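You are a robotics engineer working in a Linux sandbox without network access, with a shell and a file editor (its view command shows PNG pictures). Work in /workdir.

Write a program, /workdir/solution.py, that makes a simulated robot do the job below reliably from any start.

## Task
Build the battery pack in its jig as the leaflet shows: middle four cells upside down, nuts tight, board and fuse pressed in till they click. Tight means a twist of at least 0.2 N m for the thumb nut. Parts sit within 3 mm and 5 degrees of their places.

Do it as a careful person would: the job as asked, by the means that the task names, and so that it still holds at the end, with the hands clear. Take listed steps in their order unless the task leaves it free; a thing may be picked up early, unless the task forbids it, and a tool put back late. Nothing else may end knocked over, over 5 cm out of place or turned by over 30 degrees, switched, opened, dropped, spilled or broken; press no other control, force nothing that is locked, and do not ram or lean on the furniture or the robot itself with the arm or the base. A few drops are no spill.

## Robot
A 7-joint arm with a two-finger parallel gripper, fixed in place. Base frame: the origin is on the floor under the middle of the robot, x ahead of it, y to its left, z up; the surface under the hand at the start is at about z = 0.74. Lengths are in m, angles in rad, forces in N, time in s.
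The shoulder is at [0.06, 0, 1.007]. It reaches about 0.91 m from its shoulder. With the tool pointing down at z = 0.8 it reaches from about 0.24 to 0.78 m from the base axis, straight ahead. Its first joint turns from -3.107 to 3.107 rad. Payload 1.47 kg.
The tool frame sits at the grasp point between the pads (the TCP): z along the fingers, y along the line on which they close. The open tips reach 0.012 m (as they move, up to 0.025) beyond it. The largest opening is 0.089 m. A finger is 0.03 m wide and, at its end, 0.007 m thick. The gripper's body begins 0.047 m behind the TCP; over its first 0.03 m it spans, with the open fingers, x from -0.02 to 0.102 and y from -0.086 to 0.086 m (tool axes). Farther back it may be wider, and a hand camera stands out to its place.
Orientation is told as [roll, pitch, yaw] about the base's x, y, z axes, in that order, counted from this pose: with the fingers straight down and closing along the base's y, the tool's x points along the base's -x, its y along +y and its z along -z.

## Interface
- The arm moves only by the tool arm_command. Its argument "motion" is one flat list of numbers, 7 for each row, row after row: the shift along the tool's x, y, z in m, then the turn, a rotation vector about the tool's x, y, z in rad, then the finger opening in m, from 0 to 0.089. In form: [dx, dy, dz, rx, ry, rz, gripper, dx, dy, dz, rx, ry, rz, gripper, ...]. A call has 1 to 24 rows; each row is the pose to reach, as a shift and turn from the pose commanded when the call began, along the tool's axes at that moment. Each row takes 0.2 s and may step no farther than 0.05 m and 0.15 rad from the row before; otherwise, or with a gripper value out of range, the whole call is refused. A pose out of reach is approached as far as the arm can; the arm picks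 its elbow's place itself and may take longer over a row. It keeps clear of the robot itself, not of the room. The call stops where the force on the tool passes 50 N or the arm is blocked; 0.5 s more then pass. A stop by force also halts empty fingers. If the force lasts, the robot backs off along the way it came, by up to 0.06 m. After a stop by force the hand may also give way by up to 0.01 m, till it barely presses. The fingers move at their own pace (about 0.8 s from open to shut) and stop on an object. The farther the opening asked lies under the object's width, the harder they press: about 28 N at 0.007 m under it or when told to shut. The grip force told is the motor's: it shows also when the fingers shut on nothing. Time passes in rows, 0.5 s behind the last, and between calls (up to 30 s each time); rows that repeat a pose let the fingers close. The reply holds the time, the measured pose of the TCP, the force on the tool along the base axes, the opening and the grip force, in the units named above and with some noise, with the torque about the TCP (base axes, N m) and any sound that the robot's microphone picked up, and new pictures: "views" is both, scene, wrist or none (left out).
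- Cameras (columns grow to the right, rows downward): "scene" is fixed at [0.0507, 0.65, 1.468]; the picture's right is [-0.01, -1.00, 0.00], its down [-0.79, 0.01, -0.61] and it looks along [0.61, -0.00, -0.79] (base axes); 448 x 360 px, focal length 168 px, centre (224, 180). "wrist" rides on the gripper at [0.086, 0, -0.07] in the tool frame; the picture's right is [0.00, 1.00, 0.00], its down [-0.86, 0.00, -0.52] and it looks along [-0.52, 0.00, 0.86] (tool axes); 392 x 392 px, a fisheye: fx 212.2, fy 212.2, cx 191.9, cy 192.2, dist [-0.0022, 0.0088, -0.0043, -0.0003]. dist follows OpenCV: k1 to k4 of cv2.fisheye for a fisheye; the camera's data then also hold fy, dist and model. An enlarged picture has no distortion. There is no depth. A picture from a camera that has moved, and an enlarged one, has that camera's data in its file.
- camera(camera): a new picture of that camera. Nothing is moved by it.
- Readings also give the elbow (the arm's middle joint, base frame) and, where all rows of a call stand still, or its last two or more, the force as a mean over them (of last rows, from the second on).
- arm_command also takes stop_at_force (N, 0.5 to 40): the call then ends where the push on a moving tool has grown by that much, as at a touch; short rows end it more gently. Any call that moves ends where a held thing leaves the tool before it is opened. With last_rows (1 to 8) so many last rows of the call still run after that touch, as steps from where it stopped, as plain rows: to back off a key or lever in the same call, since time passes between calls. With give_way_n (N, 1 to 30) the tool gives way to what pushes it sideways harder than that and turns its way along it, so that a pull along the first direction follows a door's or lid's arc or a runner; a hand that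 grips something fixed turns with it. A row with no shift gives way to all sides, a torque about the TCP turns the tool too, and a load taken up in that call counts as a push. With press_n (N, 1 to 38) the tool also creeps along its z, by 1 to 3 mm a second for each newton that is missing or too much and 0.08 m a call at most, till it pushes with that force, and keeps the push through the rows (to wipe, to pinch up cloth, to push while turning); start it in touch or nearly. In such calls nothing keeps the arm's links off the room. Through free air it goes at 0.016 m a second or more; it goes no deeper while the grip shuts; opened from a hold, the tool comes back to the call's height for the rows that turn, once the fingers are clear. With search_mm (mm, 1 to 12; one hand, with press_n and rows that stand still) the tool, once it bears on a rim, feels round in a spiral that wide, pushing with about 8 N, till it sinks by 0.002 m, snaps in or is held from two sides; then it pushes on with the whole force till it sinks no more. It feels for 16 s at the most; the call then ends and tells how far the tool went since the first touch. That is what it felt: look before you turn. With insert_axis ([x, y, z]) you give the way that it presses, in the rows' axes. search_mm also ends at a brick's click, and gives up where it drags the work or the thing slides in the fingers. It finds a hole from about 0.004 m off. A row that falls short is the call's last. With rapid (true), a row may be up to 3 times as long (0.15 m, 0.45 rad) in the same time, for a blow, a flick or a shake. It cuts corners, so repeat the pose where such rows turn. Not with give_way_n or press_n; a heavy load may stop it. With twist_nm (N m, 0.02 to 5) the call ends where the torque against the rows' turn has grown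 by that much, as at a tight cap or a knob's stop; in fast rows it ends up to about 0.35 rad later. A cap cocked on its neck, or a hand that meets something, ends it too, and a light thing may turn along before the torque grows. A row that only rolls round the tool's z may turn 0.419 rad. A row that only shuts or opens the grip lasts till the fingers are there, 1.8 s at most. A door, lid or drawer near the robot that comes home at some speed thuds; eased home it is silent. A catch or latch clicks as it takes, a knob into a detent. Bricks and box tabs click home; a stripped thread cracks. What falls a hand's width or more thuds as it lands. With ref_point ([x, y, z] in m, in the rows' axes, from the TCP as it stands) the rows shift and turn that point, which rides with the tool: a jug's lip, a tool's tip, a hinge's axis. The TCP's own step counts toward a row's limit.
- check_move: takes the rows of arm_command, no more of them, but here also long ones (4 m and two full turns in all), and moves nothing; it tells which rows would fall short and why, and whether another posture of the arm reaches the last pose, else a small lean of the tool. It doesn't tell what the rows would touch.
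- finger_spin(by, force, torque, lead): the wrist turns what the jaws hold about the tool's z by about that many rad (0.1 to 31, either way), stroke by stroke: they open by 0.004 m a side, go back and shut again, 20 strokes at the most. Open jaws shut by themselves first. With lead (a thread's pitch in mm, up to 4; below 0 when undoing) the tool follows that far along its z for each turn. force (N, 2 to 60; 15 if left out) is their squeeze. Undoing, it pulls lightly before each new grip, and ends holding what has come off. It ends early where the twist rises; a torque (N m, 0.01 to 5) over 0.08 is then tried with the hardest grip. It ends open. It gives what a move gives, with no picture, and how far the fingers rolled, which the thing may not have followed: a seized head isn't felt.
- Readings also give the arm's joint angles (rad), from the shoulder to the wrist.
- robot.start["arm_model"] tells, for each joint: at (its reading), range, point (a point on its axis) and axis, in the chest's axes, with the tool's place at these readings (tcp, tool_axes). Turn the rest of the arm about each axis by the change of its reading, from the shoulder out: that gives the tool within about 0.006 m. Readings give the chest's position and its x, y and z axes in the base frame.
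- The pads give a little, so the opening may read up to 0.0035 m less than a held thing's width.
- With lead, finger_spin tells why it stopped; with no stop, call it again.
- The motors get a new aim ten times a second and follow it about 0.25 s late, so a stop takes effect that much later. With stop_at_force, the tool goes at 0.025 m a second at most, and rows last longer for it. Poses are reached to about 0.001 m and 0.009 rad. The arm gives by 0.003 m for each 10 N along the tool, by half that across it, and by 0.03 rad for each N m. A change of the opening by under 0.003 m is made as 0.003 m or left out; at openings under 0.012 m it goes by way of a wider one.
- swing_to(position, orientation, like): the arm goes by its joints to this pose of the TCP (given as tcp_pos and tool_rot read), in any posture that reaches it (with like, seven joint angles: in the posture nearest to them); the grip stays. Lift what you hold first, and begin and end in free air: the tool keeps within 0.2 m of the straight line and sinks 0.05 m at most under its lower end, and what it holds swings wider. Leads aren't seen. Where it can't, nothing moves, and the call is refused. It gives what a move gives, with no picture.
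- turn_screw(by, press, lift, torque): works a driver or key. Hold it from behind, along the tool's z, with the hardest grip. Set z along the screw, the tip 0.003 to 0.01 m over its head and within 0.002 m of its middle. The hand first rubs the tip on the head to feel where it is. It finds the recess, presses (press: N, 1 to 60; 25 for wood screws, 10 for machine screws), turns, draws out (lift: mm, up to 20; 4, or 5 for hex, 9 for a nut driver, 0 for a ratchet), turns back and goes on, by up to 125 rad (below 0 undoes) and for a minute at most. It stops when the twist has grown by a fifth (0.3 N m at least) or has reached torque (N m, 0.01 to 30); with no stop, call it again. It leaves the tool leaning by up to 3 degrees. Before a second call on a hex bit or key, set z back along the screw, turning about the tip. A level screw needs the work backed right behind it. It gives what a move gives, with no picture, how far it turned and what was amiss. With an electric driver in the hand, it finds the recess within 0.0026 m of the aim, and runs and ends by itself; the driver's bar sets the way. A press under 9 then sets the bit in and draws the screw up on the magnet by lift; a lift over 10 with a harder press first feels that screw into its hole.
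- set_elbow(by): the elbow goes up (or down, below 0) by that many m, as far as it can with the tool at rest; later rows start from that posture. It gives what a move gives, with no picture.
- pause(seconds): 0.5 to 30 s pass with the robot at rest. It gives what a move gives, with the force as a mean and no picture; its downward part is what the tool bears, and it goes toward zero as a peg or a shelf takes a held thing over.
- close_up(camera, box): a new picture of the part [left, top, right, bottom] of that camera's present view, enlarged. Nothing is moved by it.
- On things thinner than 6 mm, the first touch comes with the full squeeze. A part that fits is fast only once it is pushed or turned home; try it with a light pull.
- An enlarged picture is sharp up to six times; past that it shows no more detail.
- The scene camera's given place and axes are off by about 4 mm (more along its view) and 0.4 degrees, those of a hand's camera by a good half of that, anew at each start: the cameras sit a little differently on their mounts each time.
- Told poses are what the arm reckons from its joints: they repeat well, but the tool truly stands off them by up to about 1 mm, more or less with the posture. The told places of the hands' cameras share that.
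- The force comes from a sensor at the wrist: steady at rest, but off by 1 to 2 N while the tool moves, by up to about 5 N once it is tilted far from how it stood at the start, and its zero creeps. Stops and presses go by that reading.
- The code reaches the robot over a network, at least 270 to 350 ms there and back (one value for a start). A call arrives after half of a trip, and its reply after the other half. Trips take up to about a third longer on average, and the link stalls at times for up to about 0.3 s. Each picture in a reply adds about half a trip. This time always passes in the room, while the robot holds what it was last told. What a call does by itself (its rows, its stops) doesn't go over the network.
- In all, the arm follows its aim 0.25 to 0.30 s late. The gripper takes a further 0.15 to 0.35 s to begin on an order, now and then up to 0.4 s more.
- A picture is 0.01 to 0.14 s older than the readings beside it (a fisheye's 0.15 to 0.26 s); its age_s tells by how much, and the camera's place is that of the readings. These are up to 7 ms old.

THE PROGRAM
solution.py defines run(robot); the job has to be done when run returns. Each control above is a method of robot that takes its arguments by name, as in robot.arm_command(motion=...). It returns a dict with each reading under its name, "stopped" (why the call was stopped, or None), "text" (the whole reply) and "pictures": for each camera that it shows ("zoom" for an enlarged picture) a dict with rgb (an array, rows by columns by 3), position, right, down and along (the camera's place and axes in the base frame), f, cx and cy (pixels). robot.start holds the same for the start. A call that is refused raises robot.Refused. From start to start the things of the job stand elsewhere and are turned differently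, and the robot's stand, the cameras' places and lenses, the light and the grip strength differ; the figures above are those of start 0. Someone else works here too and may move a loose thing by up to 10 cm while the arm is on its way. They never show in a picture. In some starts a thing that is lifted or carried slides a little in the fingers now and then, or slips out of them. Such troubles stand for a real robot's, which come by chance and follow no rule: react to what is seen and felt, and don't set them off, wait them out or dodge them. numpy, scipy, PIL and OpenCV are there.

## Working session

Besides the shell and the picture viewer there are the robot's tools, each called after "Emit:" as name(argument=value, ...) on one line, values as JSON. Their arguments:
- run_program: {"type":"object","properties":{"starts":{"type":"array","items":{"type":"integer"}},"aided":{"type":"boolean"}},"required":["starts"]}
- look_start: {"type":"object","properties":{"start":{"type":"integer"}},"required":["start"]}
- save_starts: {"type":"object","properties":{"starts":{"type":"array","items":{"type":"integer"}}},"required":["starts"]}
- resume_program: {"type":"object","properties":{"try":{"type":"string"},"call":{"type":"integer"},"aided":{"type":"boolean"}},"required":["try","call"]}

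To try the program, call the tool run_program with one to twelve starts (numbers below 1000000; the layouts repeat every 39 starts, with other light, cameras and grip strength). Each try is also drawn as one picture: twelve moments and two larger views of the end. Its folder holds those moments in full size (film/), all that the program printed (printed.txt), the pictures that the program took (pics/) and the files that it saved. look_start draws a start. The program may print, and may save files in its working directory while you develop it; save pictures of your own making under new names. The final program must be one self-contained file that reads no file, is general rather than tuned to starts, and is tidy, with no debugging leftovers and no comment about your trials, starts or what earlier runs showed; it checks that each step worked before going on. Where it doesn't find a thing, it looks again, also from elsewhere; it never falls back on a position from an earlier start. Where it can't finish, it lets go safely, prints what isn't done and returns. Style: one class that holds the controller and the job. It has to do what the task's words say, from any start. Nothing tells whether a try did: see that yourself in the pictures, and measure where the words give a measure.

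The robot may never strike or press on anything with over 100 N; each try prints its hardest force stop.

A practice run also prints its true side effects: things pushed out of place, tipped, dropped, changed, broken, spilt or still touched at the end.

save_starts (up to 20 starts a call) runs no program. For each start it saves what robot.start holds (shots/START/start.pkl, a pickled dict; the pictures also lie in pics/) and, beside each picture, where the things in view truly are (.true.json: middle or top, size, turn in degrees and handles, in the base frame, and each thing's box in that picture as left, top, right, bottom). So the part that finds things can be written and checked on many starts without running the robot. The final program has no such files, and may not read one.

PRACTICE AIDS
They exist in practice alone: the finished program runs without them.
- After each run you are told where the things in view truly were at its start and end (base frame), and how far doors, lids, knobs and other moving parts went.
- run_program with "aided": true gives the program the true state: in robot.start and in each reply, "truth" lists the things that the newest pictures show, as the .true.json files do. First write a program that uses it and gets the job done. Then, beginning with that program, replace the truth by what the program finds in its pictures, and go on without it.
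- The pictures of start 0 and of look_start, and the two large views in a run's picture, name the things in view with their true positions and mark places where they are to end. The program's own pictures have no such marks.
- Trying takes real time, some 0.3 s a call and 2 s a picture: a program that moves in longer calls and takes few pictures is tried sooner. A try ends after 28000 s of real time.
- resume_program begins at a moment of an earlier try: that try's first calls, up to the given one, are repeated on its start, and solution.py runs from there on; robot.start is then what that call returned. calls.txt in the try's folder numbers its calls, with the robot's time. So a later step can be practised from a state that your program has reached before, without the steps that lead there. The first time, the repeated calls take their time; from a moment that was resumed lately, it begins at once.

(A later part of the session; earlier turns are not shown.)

```bash
cd /workdir && wc -l src/*.py && ls runs | tail -15 && cat src/4_arm.py
```

```text
   242 src/1_geom.py
   305 src/2_parts.py
   381 src/3_vision.py
   305 src/4_arm.py
   354 src/5_see.py
   640 src/6_job.py
   132 src/9_dev.py
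  2359 total
054_start27
054_start3
054_start7
055_start160
055_start165
055_start59
055_start60
055_start61
055_start62
055_start63
055_start64
055_start65
055_start66
055_start67
055_start68


# ---------------------------------------------------------------- the job

CRUISE = TABLE + 0.135
HOVER = 0.06
ATTEMPTS = 7
SPARE = 0.013
RAKE = 0.012
MAP_STEP, MAP_REACH = 0.004, 1.1
FIXED = (LEAFLET, JIG, TRAY, REST)
CARRIERS = (LID, UPPER, BOARD)
SINGLE = (*CARRIERS, LONG_STRIP, SHORT_STRIP)
ON_SURFACE = [0.01, 0.01, 0.0002, 0.002, 0.002, 0.2]
ANYHOW = [0.005, 0.005, 0.005, 0.1, 0.1, 0.2]
LEANING = [0.003, 0.003, 0.0004, 0.04, 0.04, 0.01]
IN_PLACE = [0.001, 0.001, 0.0004, 0.005, 0.005, 0.01]
GIVE = np.array([0.00015, 0.00015, 0.0003])
PROBES = [(0, 0), (1.4, 0), (-1.4, 0), (0, 1.4), (0, -1.4), (2.8, 0), (-2.8, 0), (2, 2), (-2, -2), (2, -2), (-2, 2)]
TIGHT = 0.35
SEEN = 0.25


class PackBuilder:
    """Drives the arm, keeps a map of the things on the table and builds the pack.

    A step that doesn't work out raises RuntimeError and is then tried again.
    """

    def __init__(self, robot):
        self.robot, self.arm = robot, arm_of(robot.start)
        self.things, self.shunned, self.avoided = [], [], []
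        self.jig = self.held = self.grasp = self.lost = None
        self.clicked, self.idle, self.bias = False, np.zeros(3), np.zeros(3)
        self.mat = np.zeros((round(2 * MAP_REACH / MAP_STEP),) * 2, bool)
        self.note(robot.start)
        self.aim, self.opening = self.tool, OPEN
        self.lens = robot.start["pictures"]["wrist"]
        self.mount, self.mount_error = inv(self.tool) @ camera_pose(self.lens), np.eye(4)

    # ------------------------------------------------------------ moving

    def note(self, reply):
        self.tool = pose(*reply["tcp_pos"] + self.bias)
        self.tool[:3, :3] = Rotation.from_euler("xyz", reply["tool_rot"]).as_matrix() @ FINGERS_DOWN
        self.joints, self.gap = np.array(reply["joint angles"]), reply["finger_gap"]
        self.force = np.array(reply["contact_force"])
        self.clicked |= any(sound in str(reply.get("heard")) for sound in ("snap", "click"))
        if self.held:
            self.held.pose = self.tool @ inv(self.grasp.tool)
        return reply

    def rebias(self, bias):
        """Sets by how much the tool stands off its readings. That differs with the arm's posture."""
        shift, self.bias = pose(*bias - self.bias), bias
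        self.tool, self.aim = shift @ self.tool, shift @ self.aim
        if self.held:
            self.held.pose = self.tool @ inv(self.grasp.tool)

    def call(self, control, **arguments):
        """Runs one of the robot's controls that move, and notes its readings."""
        try:
            return self.note(getattr(self.robot, control)(**arguments))
        except self.robot.Refused as refusal:
            raise RuntimeError(f"{control} was refused: {refusal}") from None

    def follow(self, way, **options):
        """Goes through these poses, a row for each. Gives the reply; "stopped" tells of a stop."""
        for first in range(0, len(way), 24):
            rows = [[*untwist(inv(self.aim) @ T), self.opening] for T in way[first:first + 24]]
            reply = self.call("arm_command", motion=np.ravel(rows).tolist(), **options)
            self.aim = way[first + len(rows) - 1]
            if reply["stopped"] or norm(self.aim[:3, 3] - self.tool[:3, 3]) > 0.002:
                self.aim = self.tool
            if reply["stopped"]:
                break
        if self.held and (self.is_empty(self.grasp) or "left the tool" in (reply["stopped"] or "")):
            self.forget(self.held)
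            self.lost, self.held = self.held, None
            raise RuntimeError(f"the {self.lost.part.name} slipped out of the fingers")
        return reply

    def is_empty(self, grasp):
        """Whether the fingers have closed farther than they can with this grasp."""
        return self.gap < max(grasp.width - 0.0045, grasp.width / 4)

    def line(self, start, goal, pace):
        step = untwist(inv(start) @ goal)
        count = int(np.ceil(max(norm(step[:3]) / pace, norm(step[3:]) / 0.12, 0.5)))
        return [start @ twist(step * k / count) for k in range(1, count + 1)]

    def move(self, goal, pace=0.03):
        """Goes straight to a pose through free air."""
        for _ in range(2):
            stopped = self.follow(self.line(self.aim, goal, pace))["stopped"]
            if stopped or norm(goal[:3, 3] - self.tool[:3, 3]) < 0.002:
                break
        if stopped or norm(goal[:3, 3] - self.tool[:3, 3]) > 0.005:
            self.shunned.append(goal)
            raise RuntimeError(f"the arm didn't get where it should: {stopped}")

    def feel(self, goal, force=6, pace=0.003):
        """Goes straight down to a pose, or till it touches something. Gives how far it stayed short."""
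        self.idle = self.force
        self.follow(self.line(self.aim, goal, pace), stop_at_force=force)
        return self.tool[2, 3] - goal[2, 3]

    def way_to(self, goal):
        """The level way that the load's origin, or else the tool, has left to go to this pose of the tool."""
        return apply(goal - self.tool, inv(self.grasp.tool)[:3, 3] if self.held else np.zeros(3))[:2]

    def push(self, force, way=0.01, over=None):
        """Presses down with this force, or till the tool has sunk by way.

        The tool gives way to the sides; only a little, if it is to stay over a pose. A load that is
        far too great is taken off straight back along the arm's strain.
        """
        floor = self.tool[2, 3] - way
        for _ in range(16):
            excess = self.force - self.idle - [0, 0, force]
            if (abs(excess[2]) < 2.5 and (over is not None or norm(excess[:2]) < 4.5)) or self.tool[2, 3] < floor:
                break
            step = self.tool[:3, :3] @ (GIVE * (excess @ self.tool[:3, :3]))
            if over is not None:
                step[:2] = 0.4 * step[:2] + 0.7 * self.way_to(over)
            step[2] = np.clip(step[2], -0.003, 0.008)
            if excess[2] > 8:
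                strain = (self.tool - self.aim)[:3, 3]
                step = max(step, strain * excess[2] / (force + excess[2]), key=lambda step: step[2])
            aim = pose(*step) @ self.aim
            if not self.follow(self.line(self.aim, aim, 0.015))["stopped"]:
                self.aim = aim

    def settle(self, goal, within=0.00035):
        """Comes down to a pose anew till it is met closely, as the arm leaves out very small steps."""
        aim, self.idle = goal, self.force
        for attempt in range(8):
            error = self.way_to(goal)
            there = abs(goal[2, 3] - self.tool[2, 3]) < MM and angle_between(goal, self.tool) < 0.007
            if there and norm(error) < within * (1 + attempt / 8):
                return
            aim = pose(*error * (0, 0.8, 0.4)[min(attempt, 2)]) @ aim
            aside = pose(0.002, -0.002, 0.006) @ aim @ pose(yaw=0.02 * (-1) ** attempt)
            self.follow([aside, aside, raised(aim, 0.005), raised(aim, 0.003), raised(aim, 0.0015), aim])
            if self.force[2] > self.idle[2] + 5:
                self.aim = aim
                self.move(raised(aim, 0.01))
                raise RuntimeError("the hand met something where there should be room")

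    def grip(self, opening):
        self.opening = float(np.clip(opening, 0, OPEN))
        self.follow([self.aim])

    def aloft(self, tool):
        """A pose over this one at which the hand and its load clear all but the leaflet, as far as it is in reach."""
        lift = max(0.0, CRUISE - self.body(tool)[:, 2].min())
        inward = self.arm.points[0, :2] - tool[:2, 3]
        for share, way in product((1, 0.6, 0.3), (0, 0.01, -0.01, 0.02, -0.02, 0.04, -0.04, 0.07, -0.07)):
            over = pose(*inward / norm(inward) * way * share, lift * share) @ tool
            if posture(self.arm, over) is not None:
                return over
        return tool

    def swing(self, goal, splits=3):
        """Goes to a pose by the joints, by way of further poses if need be. Tells whether it found a way."""
        joints = posture(self.arm, goal)
        if joints is None:
            return False
        way = [forward(self.arm, angles)[0] for angles in np.linspace(self.joints, joints, 17)]
        if self.is_clear(way[1:-1], 0.015):
            angles = Rotation.from_matrix(goal[:3, :3] @ FINGERS_DOWN).as_euler("xyz")
            try:
                reply = self.call("swing_to", position=goal[:3, 3].tolist(), orientation=angles.tolist(),
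                                  like=joints.tolist())
            except RuntimeError:
                pass
            else:
                self.rebias(np.zeros(3))
                self.aim = self.tool if reply["stopped"] else goal
                if reply["stopped"]:
                    self.follow([self.aim])
                    raise RuntimeError(f"a swing was stopped: {reply['stopped']}")
                return True
        middle, shoulder = way[8].copy(), self.arm.points[0, :2]
        out = (way[0][:2, 3] + goal[:2, 3]) / 2 - shoulder
        middle[:2, 3] = shoulder + out * np.clip(norm(out), 0.42, 0.52) / norm(out)
        middle[2, 3] = max(way[0][2, 3], goal[2, 3]) + 0.02
        return splits > 0 and self.swing(self.aloft(middle), splits - 1) and self.swing(goal, splits - 1)

    def travel(self, goal):
        """Goes to a pose: straight where it is near and the way is clear, else up, across and down."""
        near = apart(self.aim, goal) < 0.12 and angle_between(self.aim, goal) < 0.3
        if not (near and self.is_clear(self.line(self.aim, goal, 0.01), 0.006)):
            self.rise()
            if not (self.swing(self.aloft(goal)) or self.draw_back() and self.swing(self.aloft(goal))):
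                self.shunned.append(goal)
                raise RuntimeError("there is no clear way to a pose")
        if norm(untwist(inv(self.aim) @ goal)) > 1e-4:
            self.move(goal)

    def draw_back(self):
        """Draws the hand straight back towards the robot, out of a tight place. Tells whether there was a way."""
        inward = self.arm.points[0, :2] - self.aim[:2, 3]
        least = min(0.01, self.room(self.body(self.aim)) - MM)
        for length, turn in product((0.15, 0.07), (0, 0.5, -0.5, 1, -1)):
            goal = pose(*apply(pose(yaw=turn), [*inward / norm(inward) * length, 0.02])) @ self.aim
            if posture(self.arm, goal) is not None and self.is_clear(self.line(self.aim, goal, 0.01), least):
                self.move(goal)
                return True
        return False

    def rise(self):
        over = self.aloft(self.aim)
        if over[2, 3] > self.aim[2, 3] + 0.005:
            self.move(over)

    # ------------------------------------------------------------ room for the hand

    def body(self, tool):
        """Points on the hand and on what it holds, with the tool at this pose."""
        points = list(hand_skin(round(self.gap, 3)))
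        if self.held:
            points.append(apply(inv(self.grasp.tool), self.held.part.skin))
        return apply(tool, np.vstack(points))

    def room(self, points, own=None):
        """The least distance, up to 3 cm, of these points from the table and the things on the map."""
        least = min(0.03, points[:, 2].min() - TABLE)
        for thing in self.things:
            if thing is not own and thing is not self.held and thing.part is not TUMBLED:
                ends = apply(thing.pose, thing.part.corners)
                near = points[((points > ends.min(0) - least) & (points < ends.max(0) + least)).all(1)]
                if len(near):
                    near = apply(inv(thing.pose), near)
                    least = min(least, *[distance_to(solid, near).min() for solid in thing.part.solids])
        return least

    def is_clear(self, way, margin):
        return all(self.room(self.body(tool)) > margin for tool in way)

    def has_room(self, tool, width, spare, own=None):
        """Whether the hand, gripping this width and opened by spare, keeps clear of everything."""
        for gap in (width + spare, width):
            fingers, rest = (apply(tool, points) for points in hand_skin(round(gap, 3)))
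            if self.room(fingers + [0, 0, 0.0015], own) < 0.002 or self.room(rest, own) < 0.007:
                return False
        return True

    def reaches(self, tool):
        """Whether the arm gets to this pose and to the one from which it comes down to it."""
        if any(apart(tool, bad) < 0.02 and angle_between(tool, bad) < 0.1 for bad in self.shunned):
            return False
        low = posture(self.arm, tool)
        high = None if low is None else posture(self.arm, raised(tool, HOVER))
        return high is not None and np.abs(high - low).max() < 0.8

    def equals(self, part, T):
        """The poses that a part's symmetry makes the same as T."""
        return [T @ pose(yaw=yaw) for yaw in turns((part.symmetry or 24) if upright(T) else 1)]

    def ways_to_take(self, thing, grasps, shift=np.eye(4)):
        """The poses of a (shifted) thing, grasps and openings with which the hand can take it, best first."""
        for grasp in grasps:
            poses = [T for T in self.equals(thing.part, shift @ thing.pose) if self.reaches(T @ grasp.tool)]
            poses.sort(key=lambda T: angle_between(T @ grasp.tool, self.aim))
            for spare, T in product((SPARE + 0.005, SPARE, SPARE - 0.006), poses):
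                if self.has_room(T @ grasp.tool, grasp.width, spare, thing):
                    yield T, grasp, min(spare, SPARE)

    def on_map(self, places):
        return tuple(np.moveaxis(np.clip((places + MAP_REACH) / MAP_STEP, 0, len(self.mat) - 1).astype(int), -1, 0))

    def footprints(self):
        """The things that aren't in the hand, each with its outline on the map."""
        for thing in self.things:
            if thing is not self.held:
                corners = (apply(thing.pose, thing.part.corners)[:, 1::-1] + MAP_REACH) / MAP_STEP
                yield thing, cv2.convexHull(corners.astype(np.int32))

    def free_spots(self, size):
        """Places on the mat with this much room around them, and for each how cramped and remote it is."""
        free = self.mat.astype(np.uint8)
        for _, hull in self.footprints():
            cv2.fillConvexPoly(free, hull, 0)
        for spot in self.avoided:
            cv2.circle(free, [int(v) for v in (spot[::-1] + MAP_REACH) / MAP_STEP], 3, 0, -1)
        room = cv2.distanceTransform(free, cv2.DIST_L2, 5)[::4, ::4] * MAP_STEP
        spots, room = np.argwhere(room > size) * 4 * MAP_STEP - MAP_REACH, room[room > size]
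        radius = norm(spots - self.arm.points[0, :2], axis=1)
        cost = 0.05 * norm(spots - self.jig.pose[:2, 3], axis=1) - np.minimum(room, 0.08)
        easy = (radius > 0.31) & (radius < 0.7)
        return spots[easy], (cost + 0.5 * np.maximum(radius - 0.6, 0))[easy]

    def roll_risk(self, spots, ways):
        """For each spot and way, how likely a thing that rolls from there is to leave the table or the arm's reach."""
        mat = cv2.morphologyEx(self.mat.astype(np.uint8), cv2.MORPH_CLOSE, np.ones((5, 5)))
        onward = np.where(mat, 0.98, 1.0)
        for thing, hull in sorted(self.footprints(), key=lambda entry: entry[0].part in FIXED + CARRIERS):
            share = 0 if thing.part in FIXED + CARRIERS else 0.93
            cv2.polylines(cv2.fillConvexPoly(onward, hull, share), [hull], True, share, 5)
        steps = np.c_[np.cos(ways), np.sin(ways)][:, None] * np.arange(0, 0.6, 0.006)[:, None]
        points = spots[:, None, None] + steps
        onward = onward[self.on_map(points)]
        off = (onward == 1) | (norm(points - self.arm.points[0, :2], axis=-1) > 0.8)
        return (np.cumprod(onward, -1) * off).max(-1)
```

```bash
cd /workdir && cat src/6_job.py | head -420
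```

```text
    # ------------------------------------------------------------ handling

    def find(self, *parts):
        """The loose things of these kinds, the surest first; looks round if none is beyond doubt."""
        for search in range(3):
            known = [thing for part in parts for thing in sorted(self.loose(part), key=lambda thing: -thing.score)]
            known.sort(key=lambda thing: thing.doubts)
            if known and known[0].doubts <= search + 1:
                return [thing for thing in known if thing.doubts == known[0].doubts]
            if search < 2:
                self.grip(OPEN)
                self.survey(wide=search > 0)
        self.lost = SimpleNamespace(part=parts[0], pose=self.jig.pose, doubts=0)
        raise RuntimeError(f"no {parts[0].name} is to be seen")

    def confirm(self, thing):
        """Makes sure from where the hand is that a thing lies where the map has it, and measures it."""
        self.look()
        if not any(other is thing for other in self.things):
            self.lost = thing
            raise RuntimeError(f"the {thing.part.name} isn't where it was")
        if not self.measure(thing):
            thing.doubts += 1
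            self.lost = thing
            raise RuntimeError(f"the {thing.part.name} doesn't look like one from near by")

    def inspect(self, thing):
        """Goes to look at a thing from above."""
        self.opening = max(self.opening, 0.05)
        self.travel(self.viewpoints(apply(thing.pose, thing.part.corners.mean(0)), 0.22)[0])
        self.confirm(thing)

    def take(self, thing, grasps):
        """Picks a thing up. Tells whether there was room for one of these grasps."""
        for looks in range(5):
            way = next(self.ways_to_take(thing, grasps), None)
            if way is None:
                return False
            tool = way[0] @ way[1].tool
            if looks and apart(self.aim, tool) < 0.015 and angle_between(self.aim, tool) < 0.3:
                self.seize(thing, *way)
                self.rise()
                return True
            self.opening = max(self.opening, 0.05)
            self.travel(raised(tool, HOVER))
            self.confirm(thing)
        raise RuntimeError(f"the {thing.part.name} doesn't stay put")

    def seize(self, thing, T, grasp, spare):
        """Comes down on a thing at the pose T from just over it, grips it and lifts it a little."""
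        tool, self.opening = T @ grasp.tool, grasp.width + spare
        over = raised(tool, HOVER)
        self.follow(self.line(self.aim, over, 0.03) + self.line(over, raised(tool, 0.03), 0.008))
        stopped = self.feel(tool) > 0.002 and self.feel(tool, 3) > 0.002
        if not stopped:
            self.grip(grasp.width - 0.012)
        if stopped or self.is_empty(grasp) or self.gap > grasp.width + 0.003:
            self.shunned.append(tool)
            if not thing.in_pack:
                self.lost, thing.doubts = thing, max(thing.doubts, 1)
            self.grip(grasp.width + spare)
            self.move(raised(self.aim, HOVER))
            raise RuntimeError(f"the fingers didn't {'get down to' if stopped else 'close on'} the {thing.part.name}")
        centred = grasp.tool @ twist(-untwist(inv(self.tool) @ tool) * [1, 0, 1, 0, 1, 0])
        self.held, self.grasp = thing, SimpleNamespace(tool=centred, width=grasp.width)
        thing.in_pack, thing.doubts = False, 0
        self.move(raised(self.aim, 0.025), 0.008)

    def retake(self, thing, way):
        """Picks up a thing that has just been measured."""
        self.travel(raised(way[0] @ way[1].tool, HOVER))
        self.seize(thing, *way)
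        self.rise()

    def let_go(self, spare=0.01):
        """Opens the fingers a little and draws them up off the thing."""
        thing, self.held = self.held, None
        self.grip(self.grasp.width + spare)
        across = self.aim[:3, 1]
        self.move(pose(*0.02 * ([0, 0, 1] - across * across[2])) @ self.aim, 0.01)
        return thing

    def set_down(self, part, then=()):
        """Sets the held thing on a free spot of the mat as this part.

        There a grasp of then is to fit it, or else a rough one, with which it can be moved on.
        """
        for _ in range(4):
            T = next(chain(self.places_for(part, then), self.places_for(part, part.rough)), None)
            if T is None:
                break
            self.travel(raised(T @ self.grasp.tool, HOVER))
            self.look()
            self.check_hold()
            tool = self.just_over(T)
            if self.has_room(tool, self.grasp.width, 0.01) and self.has_berth(self.held, T, 0.009):
                self.move(raised(tool, 0.028))
                if self.feel(raised(tool, -0.005), 3, 0.002) < 0.01:
                    thing = self.let_go()
                    thing.part, thing.pose = part, T
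                    return thing
                self.move(raised(tool, HOVER))
            self.avoided.append(T[:2, 3])
        raise RuntimeError(f"there is no free spot for the {part.name}")

    def just_over(self, T):
        """The tool's pose that holds its load just over a pose on the mat, with the fingers clear of the mat."""
        tool = T @ self.grasp.tool
        return raised(tool, 0.002 + max(0, TABLE - apply(tool, hand_skin(self.grasp.width)[0])[:, 2].min()))

    def has_berth(self, thing, T, margin):
        """Whether a thing at this pose on the mat keeps this far from the others."""
        return self.room(apply(raised(T, margin + MM), thing.part.skin), thing) > margin

    def places_for(self, part, then):
        """Poses on the mat with room to leave the held thing and to take it with the first grasp of then.

        The best come first: those from which a round thing can't roll far, and those with room to spare.
        """
        spots, cost = self.free_spots(np.abs(apply(part.rest, part.corners)[:, :2]).max(0).min() + 0.004)
        yaws, ways, margins = turns(24), turns(36), (0.012, 0.002)
        chances = np.sin(ways[:, None] - yaws) ** (0 if upright(part.rest) else 6) + 0.08
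        risk = self.roll_risk(spots, ways) @ (chances / chances.sum(0)) * (0.1 if part.symmetry else 1)
        turning = [angle_between(pose(yaw=yaw) @ part.rest @ self.grasp.tool, self.aim) for yaw in yaws]
        cost = (cost[:, None] + risk + 0.003 * np.array(turning))[..., None] + [0, 0.06]
        for spot, yaw, margin in zip(*np.unravel_index(cost.argsort(None), cost.shape)):
            T, margin = pose(*spots[spot], TABLE, yaws[yaw]) @ part.rest, margins[margin]
            if self.is_mat(apply(T, part.skin)) and self.has_berth(self.held, T, 0.01 + margin):
                tools = [(T @ grasp.tool, grasp) for grasp in then[:1]] + [(self.just_over(T), self.grasp)]
                if all(self.has_room(tool, grasp.width, SPARE + margin) and self.reaches(tool) for tool, grasp in tools):
                    yield T

    def is_mat(self, points):
        return self.mat[self.on_map(points[:, :2])].mean() > 0.9

    def ways_to_shove(self, thing):
        """Poses of the fingertips behind a thing, and shifts after which the hand can take it."""
        points = apply(thing.pose, thing.part.skin)
        foot = np.r_[points[:, :2].mean(0), max(points[:, 2].min(), TABLE)]
        out = foot[:2] - self.arm.points[0, :2]
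        walls = [wall for wall in self.things if wall is not thing and away_from(wall, points) < 0.03]
        headings = [yaw_of(wall.pose) + turn for wall in walls for turn in turns(4)]
        headings += [np.arctan2(out[1], out[0]) + turn for turn in sorted(wrap(turns(24)), key=abs)]
        for length, heading in product(() if thing.part is CELL else (0.03, 0.07, 0.13, 0.2), headings):
            back, side = pose(yaw=heading)[:3, :2].T
            shifts = [pose(*-back * way) for way in np.linspace(0, length, 7)]
            if not (all(self.has_berth(thing, shift @ thing.pose, 0.0001) for shift in shifts[2:])
                    and self.is_mat(apply(shifts[-1], points))):
                continue
            behind = {tilt: ((points - foot) @ (back + [0, 0, 0.8 * np.tan(np.radians(tilt))])).max() + 0.005
                      for tilt in (10, 30, 45, 55)}
            tools = (fingertips_at(foot + side * aside * MM + back * behind[tilt], heading, tilt)
                     for aside, tilt in product((0, 4, -4, 8, -8, 12, -12), behind))
            tool = next((tool for tool in tools if all(self.has_room(raised(shift @ tool, 0.002), RAKE, 0, thing)
                                                       for shift in shifts) and self.reaches(tool)), None)
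            if tool is not None and any(self.ways_to_take(thing, thing.part.grasps + thing.part.rough, shifts[-1])):
                yield tool, shifts[-1]

    def shove(self, thing):
        """Pushes a thing over the mat with the fingertips, to where the hand can take it."""
        way = next(self.ways_to_shove(thing), None)
        if way is None:
            self.move_neighbour(thing)
            return
        tool, shift = way
        self.grip(RAKE)
        self.travel(raised(tool, 0.025))
        if self.feel(raised(tool, -0.003), 3, 0.002) < 0.005:
            start = raised(self.aim, 0.002)
            self.follow([start, start])
            self.follow(self.line(start, shift @ start, 0.004), stop_at_force=8)
            thing.pose = pose(*(self.tool - start)[:2, 3] * 0.85) @ thing.pose
        else:
            self.shunned.append(tool)
        self.move(self.aim @ pose(z=-0.03), 0.01)
        self.inspect(thing)

    def move_neighbour(self, thing):
        """Puts a loose thing aside without which this one could be taken or shoved."""
        points = apply(thing.pose, thing.part.skin)
        for other in sorted(self.things, key=lambda other: away_from(other, points)):
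            if (other is not thing and self.is_loose(other) and other.part not in (*FIXED, TUMBLED)
                    and away_from(other, points) < 0.05):
                self.forget(other)
                helps = any(chain(self.ways_to_take(thing, thing.part.rough), self.ways_to_shove(thing)))
                self.things.append(other)
                if helps and self.take(other, other.part.grasps + other.part.rough):
                    self.set_down(other.part, other.part.grasps)
                    return
        thing.doubts = max(thing.doubts, 1)
        raise RuntimeError(f"there is no room to take the {thing.part.name}")

    def topple(self, fuse, face):
        """Tips a fuse that stands on the mat over its face. Tells whether the fingertips had room for that."""
        for side, turn in product((1, -1), turns(4)):
            way = side * face[:2] / norm(face[:2])
            tool = fingertips_at(np.r_[fuse.pose[:2, 3], TABLE + 0.009], np.arctan2(way[1], way[0]) + turn)
            start, end, beyond = (pose(*way * length) @ tool for length in (-0.026, 0.002, 0.025))
            if self.reaches(start) and all(self.has_room(raised(T, -0.006), 0, 0) for T in (start, tool, beyond)):
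                self.grip(0)
                self.travel(raised(start, 0.03))
                self.feel(start, 3)
                self.follow(self.line(self.aim, end, 0.004), stop_at_force=4)
                return True
        return False

    def lay_flat(self, fuse):
        """Sees to a fuse that doesn't lie flat on the mat: topples it, or else carries it to a free spot."""
        axes = self.measure_tumbled(fuse)
        if axes is None:
            return
        if not (abs(axes[0, 2]) < 0.2 and fuse.pose[2, 3] < TABLE + 0.012 and self.topple(fuse, axes[0])):
            heights = np.arange(-4, np.abs(axes[:, 2]) @ FUSE_BODY / MM - 1)
            grasps = (grasp for height, aside in product(heights, (0, 0.002, -0.002))
                      for axis, width in zip(axes, (5, 19)) if abs(axis[2]) < 0.65
                      for grasp in top_grasps(width, height, (0, 4, -4), leans=TILTS + FAR[:1], deep=4,
                                              frame=pose(yaw=np.arctan2(-axis[0], axis[1])) @ pose(y=aside)))
            way = next(self.ways_to_take(fuse, grasps), None)
            if way is None:
                raise RuntimeError("there is no room to take the fuse")
            self.retake(fuse, way)
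            self.set_down(TUMBLED)
        self.forget(fuse)
        self.opening = 0.05
        self.move(raised(self.aim, HOVER))
        self.look()

    def put_aside(self, thing, then=()):
        """Moves a thing, with any grasp, to a free spot where a grasp of then fits it."""
        for tries in range(4):
            if self.take(thing, thing.part.rough + thing.part.grasps):
                return self.set_down(thing.part, then)
            (self.shove if tries else self.inspect)(thing)
        raise RuntimeError(f"there is no room to take the {thing.part.name}")

    def retrieve(self, lost):
        """Looks for a thing that has slipped or looks odd. Where it has fallen onto others, it is set on the mat."""
        part = {CELL.name: LYING_CELL, NUT.name: NUT, TUMBLED.name: FUSE}.get(lost.part.name, lost.part)
        for place in [lost.pose] + [big.pose for big in self.things if big.part in (JIG, TRAY, REST)]:
            thing = self.find_perched(part, place[:3, 3])
            if thing:
                grasps = sorted(thing.part.rough + thing.part.grasps,
                                key=lambda grasp: round(8 * (thing.pose @ grasp.tool)[2, 2]))
                way = next(self.ways_to_take(thing, grasps), None)
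                if way:
                    self.retake(thing, way)
                    self.set_down(thing.part)
            if thing or lost.doubts or not self.is_missing(part):
                return

    def rider_on(self, carrier):
        """A loose thing that lies on this one, if there is any."""
        middle, half, _ = carrier.part.solids[0]
        for thing in sorted(self.things, key=lambda thing: thing.doubts):
            aside = np.abs(apply(inv(carrier.pose), thing.pose[:3, 3]) - middle) - half
            if (self.is_loose(thing) and thing.part not in (*FIXED, carrier.part) and thing.doubts < 2
                    and thing.pose[2, 3] > carrier.pose[2, 3] + 0.003 and aside[:2].max() < 0.005):
                return thing
        return None

    def fetch(self, thing, grasps):
        """Takes a thing with one of these grasps; where none fits, it first moves it to a free spot."""
        for _ in range(5 if thing.part in CARRIERS else 0):
            self.inspect(thing)
            rider = self.rider_on(thing)
            if rider is None:
                break
            (self.lay_flat if rider.part in (FUSE, TUMBLED) else self.put_aside)(rider)
        if not self.take(thing, grasps):
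            self.put_aside(thing, grasps)
            if not self.take(thing, grasps):
                raise RuntimeError(f"there is no room to take the {thing.part.name}")

    # ------------------------------------------------------------ putting parts into the pack

    def placed(self, part, near=None):
        """The thing of this kind that is in the pack (near a pose), if there is one."""
        return next((thing for thing in self.things if thing.part is part and thing.in_pack
                     and (near is None or apart(thing.pose, near) < 0.01)), None)

    def seat(self, x, y, z, base=None):
        """A pose over the jig (mm), in line with a part that is in the pack, if one is given."""
        T = self.placed(base).pose if base else self.jig.pose
        return pose(*T[:2, 3], self.jig.pose[2, 3], yaw_of(T)) @ pose(x * MM, y * MM, z * MM)

    def way_in(self, target, most=0.02):
        """The pose of the held part in the pack, and how far over it, under most, the fingers have to let go."""
        ways = []
        for T in self.equals(self.held.part, target):
            tool = T @ self.grasp.tool
            if self.reaches(tool):
                drop = next((drop for drop in np.arange(0, most, MM)
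                             if self.has_room(raised(tool, drop), self.grasp.width, 0.006)), None)
                if drop is not None:
                    ways.append((drop + 0.001 * abs(posture(self.arm, tool)[6]), len(ways), T, drop))
        if not ways:
            raise RuntimeError(f"there is no way to put the {self.held.part.name} in")
        return min(ways)[2:]

    def bears(self, way, force):
        """Presses with this force at most, and takes the load off. Tells whether the tool sank by less than way."""
        level = self.tool[2, 3] - way
        self.push(force, way + MM)
        borne = self.tool[2, 3] > level
        self.push(0)
        return borne

    def hold_over(self, target, height):
        """Brings the held part to this height over a pose, as it is seen to sit in the fingers."""
        for looks in range(3):
            hover = raised(target @ self.grasp.tool, height)
            if looks and norm(hover[:3, 3] - self.aim[:3, 3]) < 0.003 and angle_between(hover, self.aim) < 0.03:
                break
            self.travel(hover)
            if not self.check_hold():
                raise RuntimeError(f"the {self.held.part.name} doesn't sit in the fingers as it should")

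    def insert(self, target, depth, within=0.00035):
        """Lowers the held part to a pose, where it could be stopped at depth over it by a rim.

        Where it is stopped, it is tried a little to each side. Gives the pose that the part is to have.
        """
        name, (target, drop) = self.held.part.name, self.way_in(target)
        self.hold_over(target, depth + 0.008)
        goal, slack = raised(target @ self.grasp.tool, drop), min(0.003, max(depth / 2, 0.002))
        self.settle(raised(goal, depth + 0.006 - drop), within)
        goal = raised(self.aim, goal[2, 3] - self.aim[2, 3])
        for x, y in PROBES:
            tried = pose(*self.jig.pose[:3, :3] @ [x * MM, y * MM, 0]) @ goal
            if x or y:
                over = raised(tried, self.tool[2, 3] - goal[2, 3] + 0.005)
                self.follow([raised(self.aim, 0.005), over])
            short = self.feel(tried, 5, 0.003 if depth > 0.01 else 0.0015)
            print('   insert', name, 'drop', drop, 'probe', x, y, 'short', round(short, 4))  #DBG
            if short < slack or not self.bears(short - slack, 8):
                return target
        self.move(raised(goal, depth + 0.01), 0.008)
        raise RuntimeError(f"the {name} doesn't go in")

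    def plug(self, seat):
        """Pushes the held fuse into its socket, lined up with it by sight. Gives its pose there.

        As the small grip may slip before the fuse clicks, it is pushed only till the springs hold it.
        """
        seat = self.way_in(seat, 0.004)[0]
        self.hold_over(seat, 0.0145)
        for aside in (0, 0.8, -0.8):
            seen = self.find_socket(seat) @ pose(aside * MM)
            goal = seen @ self.grasp.tool
            self.settle(raised(goal, 0.0095), 0.0003)
            print('   plug', aside, 'settled', (apply(inv(seen), self.held.pose[:3, 3]) / MM).round(2))  #DBG
            height = 0.003 + self.feel(raised(self.aim, -0.0065), 3, 0.0015)
            for force in range(12, 31, 3):
                self.push(force, height - 0.002, goal)
                height = self.tool[2, 3] - goal[2, 3]
                print('   plug', force, (apply(inv(seen), self.held.pose[:3, 3]) / MM).round(2), ((self.force - self.idle) @ seen[:3, :3]).round(1), self.clicked)  #DBG
                if self.clicked or not 0.002 < height < 0.006:
                    break
            self.push(6)
            print('   plug eased', (apply(inv(seen), self.held.pose[:3, 3]) / MM).round(2), ((self.force - self.idle) @ seen[:3, :3]).round(1), self.clicked)  #DBG
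            if self.clicked:
                return seat
            if height < 0.006 and self.check_hold() and self.held.pose[2, 3] < seen[2, 3] + 0.004:
                return raised(seat, 0.003)
            self.follow([raised(self.aim, 0.005)])
            self.move(raised(goal, 0.0145))
            if height < 0.006:
                raise RuntimeError("the fuse has slid in the fingers")
        raise RuntimeError("the fuse doesn't go in")

    def leave(self, target):
        """Lets go of a part in the pack. Tells whether it then sits at its place."""
        thing = self.let_go(0.006)
        thing.pose, thing.in_pack, self.opening = target, True, max(self.opening, 0.05)
        self.move(raised(self.aim, 0.04))
        return self.sits(thing, target)

    def put_in(self, target, depth, within=0.00035):
        """Puts the held part at its place; where it comes to lie askew, it takes it and tries again."""
        thing = self.held
        for _ in range(3):
            seat = self.insert(target, depth, within)
            if self.leave(seat) or self.sits_as_seen_from_above(thing, seat):
                return
            if thing.score < SEEN:
                self.forget(thing)
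                break
            way = next(self.ways_to_take(thing, [self.grasp] + thing.part.grasps), None)
            if way is None:
                break
            self.retake(thing, way)
        raise RuntimeError(f"the {thing.part.name} doesn't sit at its place")

    def press_home(self):
        """Pushes harder and harder till a click is heard; then takes the load off."""
        start = self.tool
        for force in (12, 23, 34, 45):
            self.push(force, over=start)
            print('   push', force, self.tool[:3, 3], self.force, self.clicked)  #DBG
            if self.clicked:
                break
        self.push(0)

    def press_on(self, part, seat):
        """Presses a part home with the fingertips. Tells whether they met it where it should be."""
        top = max((middle + [0, 0, half[2]] for middle, half, _ in part.solids), key=lambda point: point[2])
        tools = [fingertips_at(apply(seat, top), yaw_of(seat) + turn) for turn in turns(4)]
        tool = next((tool for tool in tools if self.reaches(tool)), tools[0])
        self.grip(0)
        self.travel(raised(tool, 0.02))
        met = 0.002 < self.feel(raised(tool, -0.004), 3, 0.002) < 0.012
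        print('   fingertips', round((self.tool - tool)[2, 3], 4))  #DBG
        if met:
            self.press_home()
        self.move(raised(self.aim, 0.03))
        self.grip(0.05)
        self.move(raised(self.aim, 0.03))
        return met
```

```bash
cd /workdir && sed -n 420,640p src/6_job.py
```

```text
    def click_home(self, thing, seat):
        """Makes sure that a part in the pack has clicked and sits; if not, it is pressed home."""
        seat = min(self.equals(thing.part, seat), key=lambda T: angle_between(T, thing.pose))
        left = thing.pose
        if self.clicked and self.is_seated(thing, seat):
            return
        if thing.score < SEEN:
            self.sits_as_seen_from_above(thing, left)
        if thing.score < SEEN or not self.press_on(thing.part, seat):
            self.forget(thing)
            self.lost = thing
            raise RuntimeError(f"the {thing.part.name} hasn't stayed in its place")
        if not (self.clicked and self.is_seated(thing, seat)):
            raise RuntimeError(f"the {thing.part.name} hasn't clicked home")

    # ------------------------------------------------------------ the steps

    def get_ready(self):
        self.find_jig()
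        self.calibrate()
        self.survey()
        if self.is_missing(LYING_CELL):
            self.survey(wide=True)
        self.build([("making room", self.clear_round_jig)])

    def clear_round_jig(self):
        """Moves a strip away from the jig where the pack, once it has grown, would be in the hand's way."""
        for thing in self.loose(LONG_STRIP) + self.loose(SHORT_STRIP):
            with self.pack_foreseen():
                cramped = not any(self.ways_to_take(thing, thing.part.grasps))
            if cramped and not thing.doubts and self.take(thing, thing.part.grasps + thing.part.rough):
                with self.pack_foreseen():
                    self.set_down(thing.part, thing.part.grasps)

    @contextmanager
    def pack_foreseen(self):
        pack = self.add(PACK, self.jig.pose)
        try:
            yield
        finally:
            self.forget(pack)

    def next_cell(self, grasps):
        """A cell to go on with: one that lies, else one that doesn't stand in the tray's holes, else any."""
        cells = sorted(self.find(CELL, LYING_CELL), key=lambda cell: (
            cell.part is CELL, abs(cell.pose[2, 3] - TABLE - 0.004) < 0.002, apart(cell.pose, self.jig.pose)))
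        handy = (cell for cell in cells if cell.part is cells[0].part
                 and any(self.ways_to_take(cell, grasps if cell.part is CELL else cell.part.rough)))
        return next(handy, cells[0])

    def set_cell(self, x, y):
        """Sets a cell in. One that goes upside down is first laid down and then taken by its other end."""
        turned = abs(x) < 25
        cell = self.next_cell(TO_LAY if turned else CELL.grasps)
        if cell.part is CELL and turned:
            self.fetch(cell, TO_LAY + PLUS_END)
            self.set_down(LYING_CELL, MINUS_END)
        if cell.part is LYING_CELL:
            self.fetch(cell, MINUS_END if turned else PLUS_END)
        else:
            self.fetch(cell, CELL.grasps)
        self.put_in(self.seat(x, y, 6) @ (UPSIDE_DOWN if turned else np.eye(4)), 0.07, 0.001)

    def set_part(self, part, x, z, depth, base=None):
        self.fetch(self.find(part)[0], part.grasps)
        self.put_in(self.seat(x, 0, z, base), depth)

    def upright_nut(self):
        """A nut that stands on its hub; one that doesn't is turned over, by a quarter at a time."""
        nut = self.find(NUT)[0]
        for _ in range(5):
            self.inspect(nut)
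            if nut.part is NUT:
                return nut
            turned = NUT if nut.part is NUT_ON_EDGE else NUT_ON_EDGE
            self.fetch(nut, nut.part.grasps)
            self.set_down(turned, turned.grasps)
        raise RuntimeError("a nut doesn't come to stand on its hub")

    def set_nut(self, x):
        """Starts a nut on its stud, if there is none yet, and runs it down till it is tight."""
        seat = self.seat(x, 0, 83)
        nut = self.placed(NUT, seat)
        if nut:
            way = next(self.ways_to_take(nut, NUT.grasps), None)
            if way is None:
                raise RuntimeError("there is no room for the fingers round a nut")
            self.opening = way[1].width + way[2]
            self.travel(raised(way[0] @ way[1].tool, 0.02))
            self.feel(way[0] @ way[1].tool)
        else:
            self.fetch(self.upright_nut(), NUT.grasps)
            self.insert(raised(seat, 0.0065), 0.0035)
            if self.tool[2, 2] > -np.cos(0.04):
                raise RuntimeError("the nut has tilted in the fingers")
            self.follow([self.aim @ pose(yaw=0.3 * k) for k in range(1, 8)], press_n=5, twist_nm=0.15)
            nut, self.held = self.held, None
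            nut.in_pack = True
        tight = self.tighten(nut, seat)
        self.opening = 0.05
        self.move(raised(self.aim, HOVER), 0.015)
        if not (tight and self.sits(nut, seat)):
            raise RuntimeError("a nut isn't tight on the lid")

    def tighten(self, nut, seat):
        """Turns the nut between the fingers till it is tight. Tells whether it came tight."""
        axis, home = self.tool[:2, 3], (seat @ NUT.grasps[0].tool)[2, 3]
        for _ in range(6):
            reply = self.call("finger_spin", by=31, lead=1.0, torque=TIGHT)
            self.aim, self.opening = self.tool, self.gap
            nut.pose = raised(seat, max(0, self.tool[2, 3] - home))
            if self.gap < 0.028:
                self.forget(nut)
                break
            slipped_at = re.search(r"about ([\d.]+) N m", reply["stopped"] or "")
            if "rose to the torque" in (reply["stopped"] or "") or (slipped_at and float(slipped_at[1]) > 0.75 * TIGHT):
                return True
            if self.tool[2, 3] < home - 0.002:
                break
            self.settle(tool_pose(*axis, self.tool[2, 3], heading_of(self.tool)), 0.0006)
        return False

    def set_board(self):
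        """Presses the board in. It clicks only in line with the lid; if it hasn't, it is put in anew."""
        lid, board = self.placed(LID), self.placed(BOARD)
        if not board:
            self.fetch(self.find(BOARD)[0], BOARD.grasps)
        elif not self.clicked:
            self.sits_as_seen_from_above(lid, lid.pose)
            self.take(board, BOARD.grasps)
        seat = self.seat(12.5, 0, 83.3, LID)
        if self.held:
            self.clicked = False
            seat = raised(self.insert(raised(seat, 0.004), 0.009), -0.004)
            self.press_home()
            self.leave(seat)
        self.click_home(self.placed(BOARD), seat)

    def flat_fuse(self):
        """The fuse, once it lies flat on the mat."""
        for _ in range(6):
            fuse = self.find(FUSE, TUMBLED)[0]
            if fuse.part is FUSE and not fuse.doubts and fuse.pose[2, 3] < TABLE + 0.006:
                return fuse
            self.lay_flat(fuse)
        raise RuntimeError("the fuse doesn't come to lie flat")

    def set_fuse(self):
        seat = self.seat(16, 0, 91.6, BOARD)
        if not self.placed(FUSE):
            self.fetch(self.flat_fuse(), FUSE.grasps)
            self.clicked = False
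            self.leave(self.plug(seat))
        self.click_home(self.placed(FUSE), seat)

    def steps(self):
        return [("finding the jig and the parts", self.get_ready),
                *[(f"cell {k + 1}", self.set_cell, x, y) for k, (x, y) in enumerate(POCKETS)],
                ("upper cell holder", self.set_part, UPPER, 0, 64, 0.030),
                ("long strip", self.set_part, LONG_STRIP, -25.4, 76, 0.003, UPPER),
                ("short strip", self.set_part, SHORT_STRIP, 50.4, 76, 0.003, UPPER),
                ("lid", self.set_part, LID, 0, 78, 0.019),
                ("first nut", self.set_nut, STUDS[0]),
                ("second nut", self.set_nut, STUDS[1]),
                ("tightening the first nut again", self.set_nut, STUDS[0]),
                ("circuit board", self.set_board),
                ("fuse", self.set_fuse)]

    def recover(self):
        """Frees the hand after a step went wrong, and looks at what is there."""
        if not self.held and self.opening < self.gap - 0.002:
            self.grip(self.gap + 0.008)
        self.rise()
        if self.held:
            self.check_hold()
            self.set_down(self.held.part)
            self.rise()
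        self.grip(OPEN)
        self.look()
        lost, self.lost = self.lost, None
        if lost or (self.jig and self.is_missing(LYING_CELL)):
            self.retrieve(lost or SimpleNamespace(part=CELL, pose=self.jig.pose, doubts=0))

    def give_up(self):
        """Lets go safely: on a free spot, or else on whatever lies below."""
        with suppress(RuntimeError):
            self.recover()
        with suppress(RuntimeError):
            if self.held:
                self.feel(raised(self.aim, TABLE - self.body(self.aim)[:, 2].min()), 3)
                self.let_go()

    def build(self, steps):
        """Does the steps in their order. Gives the names of those that aren't done."""
        for done, (name, step, *arguments) in enumerate(steps):
            for attempt in range(ATTEMPTS):
                if attempt % 4 == 0:
                    self.shunned.clear()
                try:
                    if attempt:
                        self.recover()
                    step(*arguments)
                    break
                except (RuntimeError, ValueError) as trouble:
                    print(f"{name}: {trouble}")
            else:
                self.give_up()
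                return [name for name, *_ in steps[done:]]
        return []

    def work(self):
        undone = self.build(self.steps())
        with suppress(RuntimeError):
            self.rise()
            self.move(raised(self.aim, HOVER))
        print("Not done: " + ", ".join(undone) if undone else "The pack is built.")


def run(robot):
    PackBuilder(robot).work()
```

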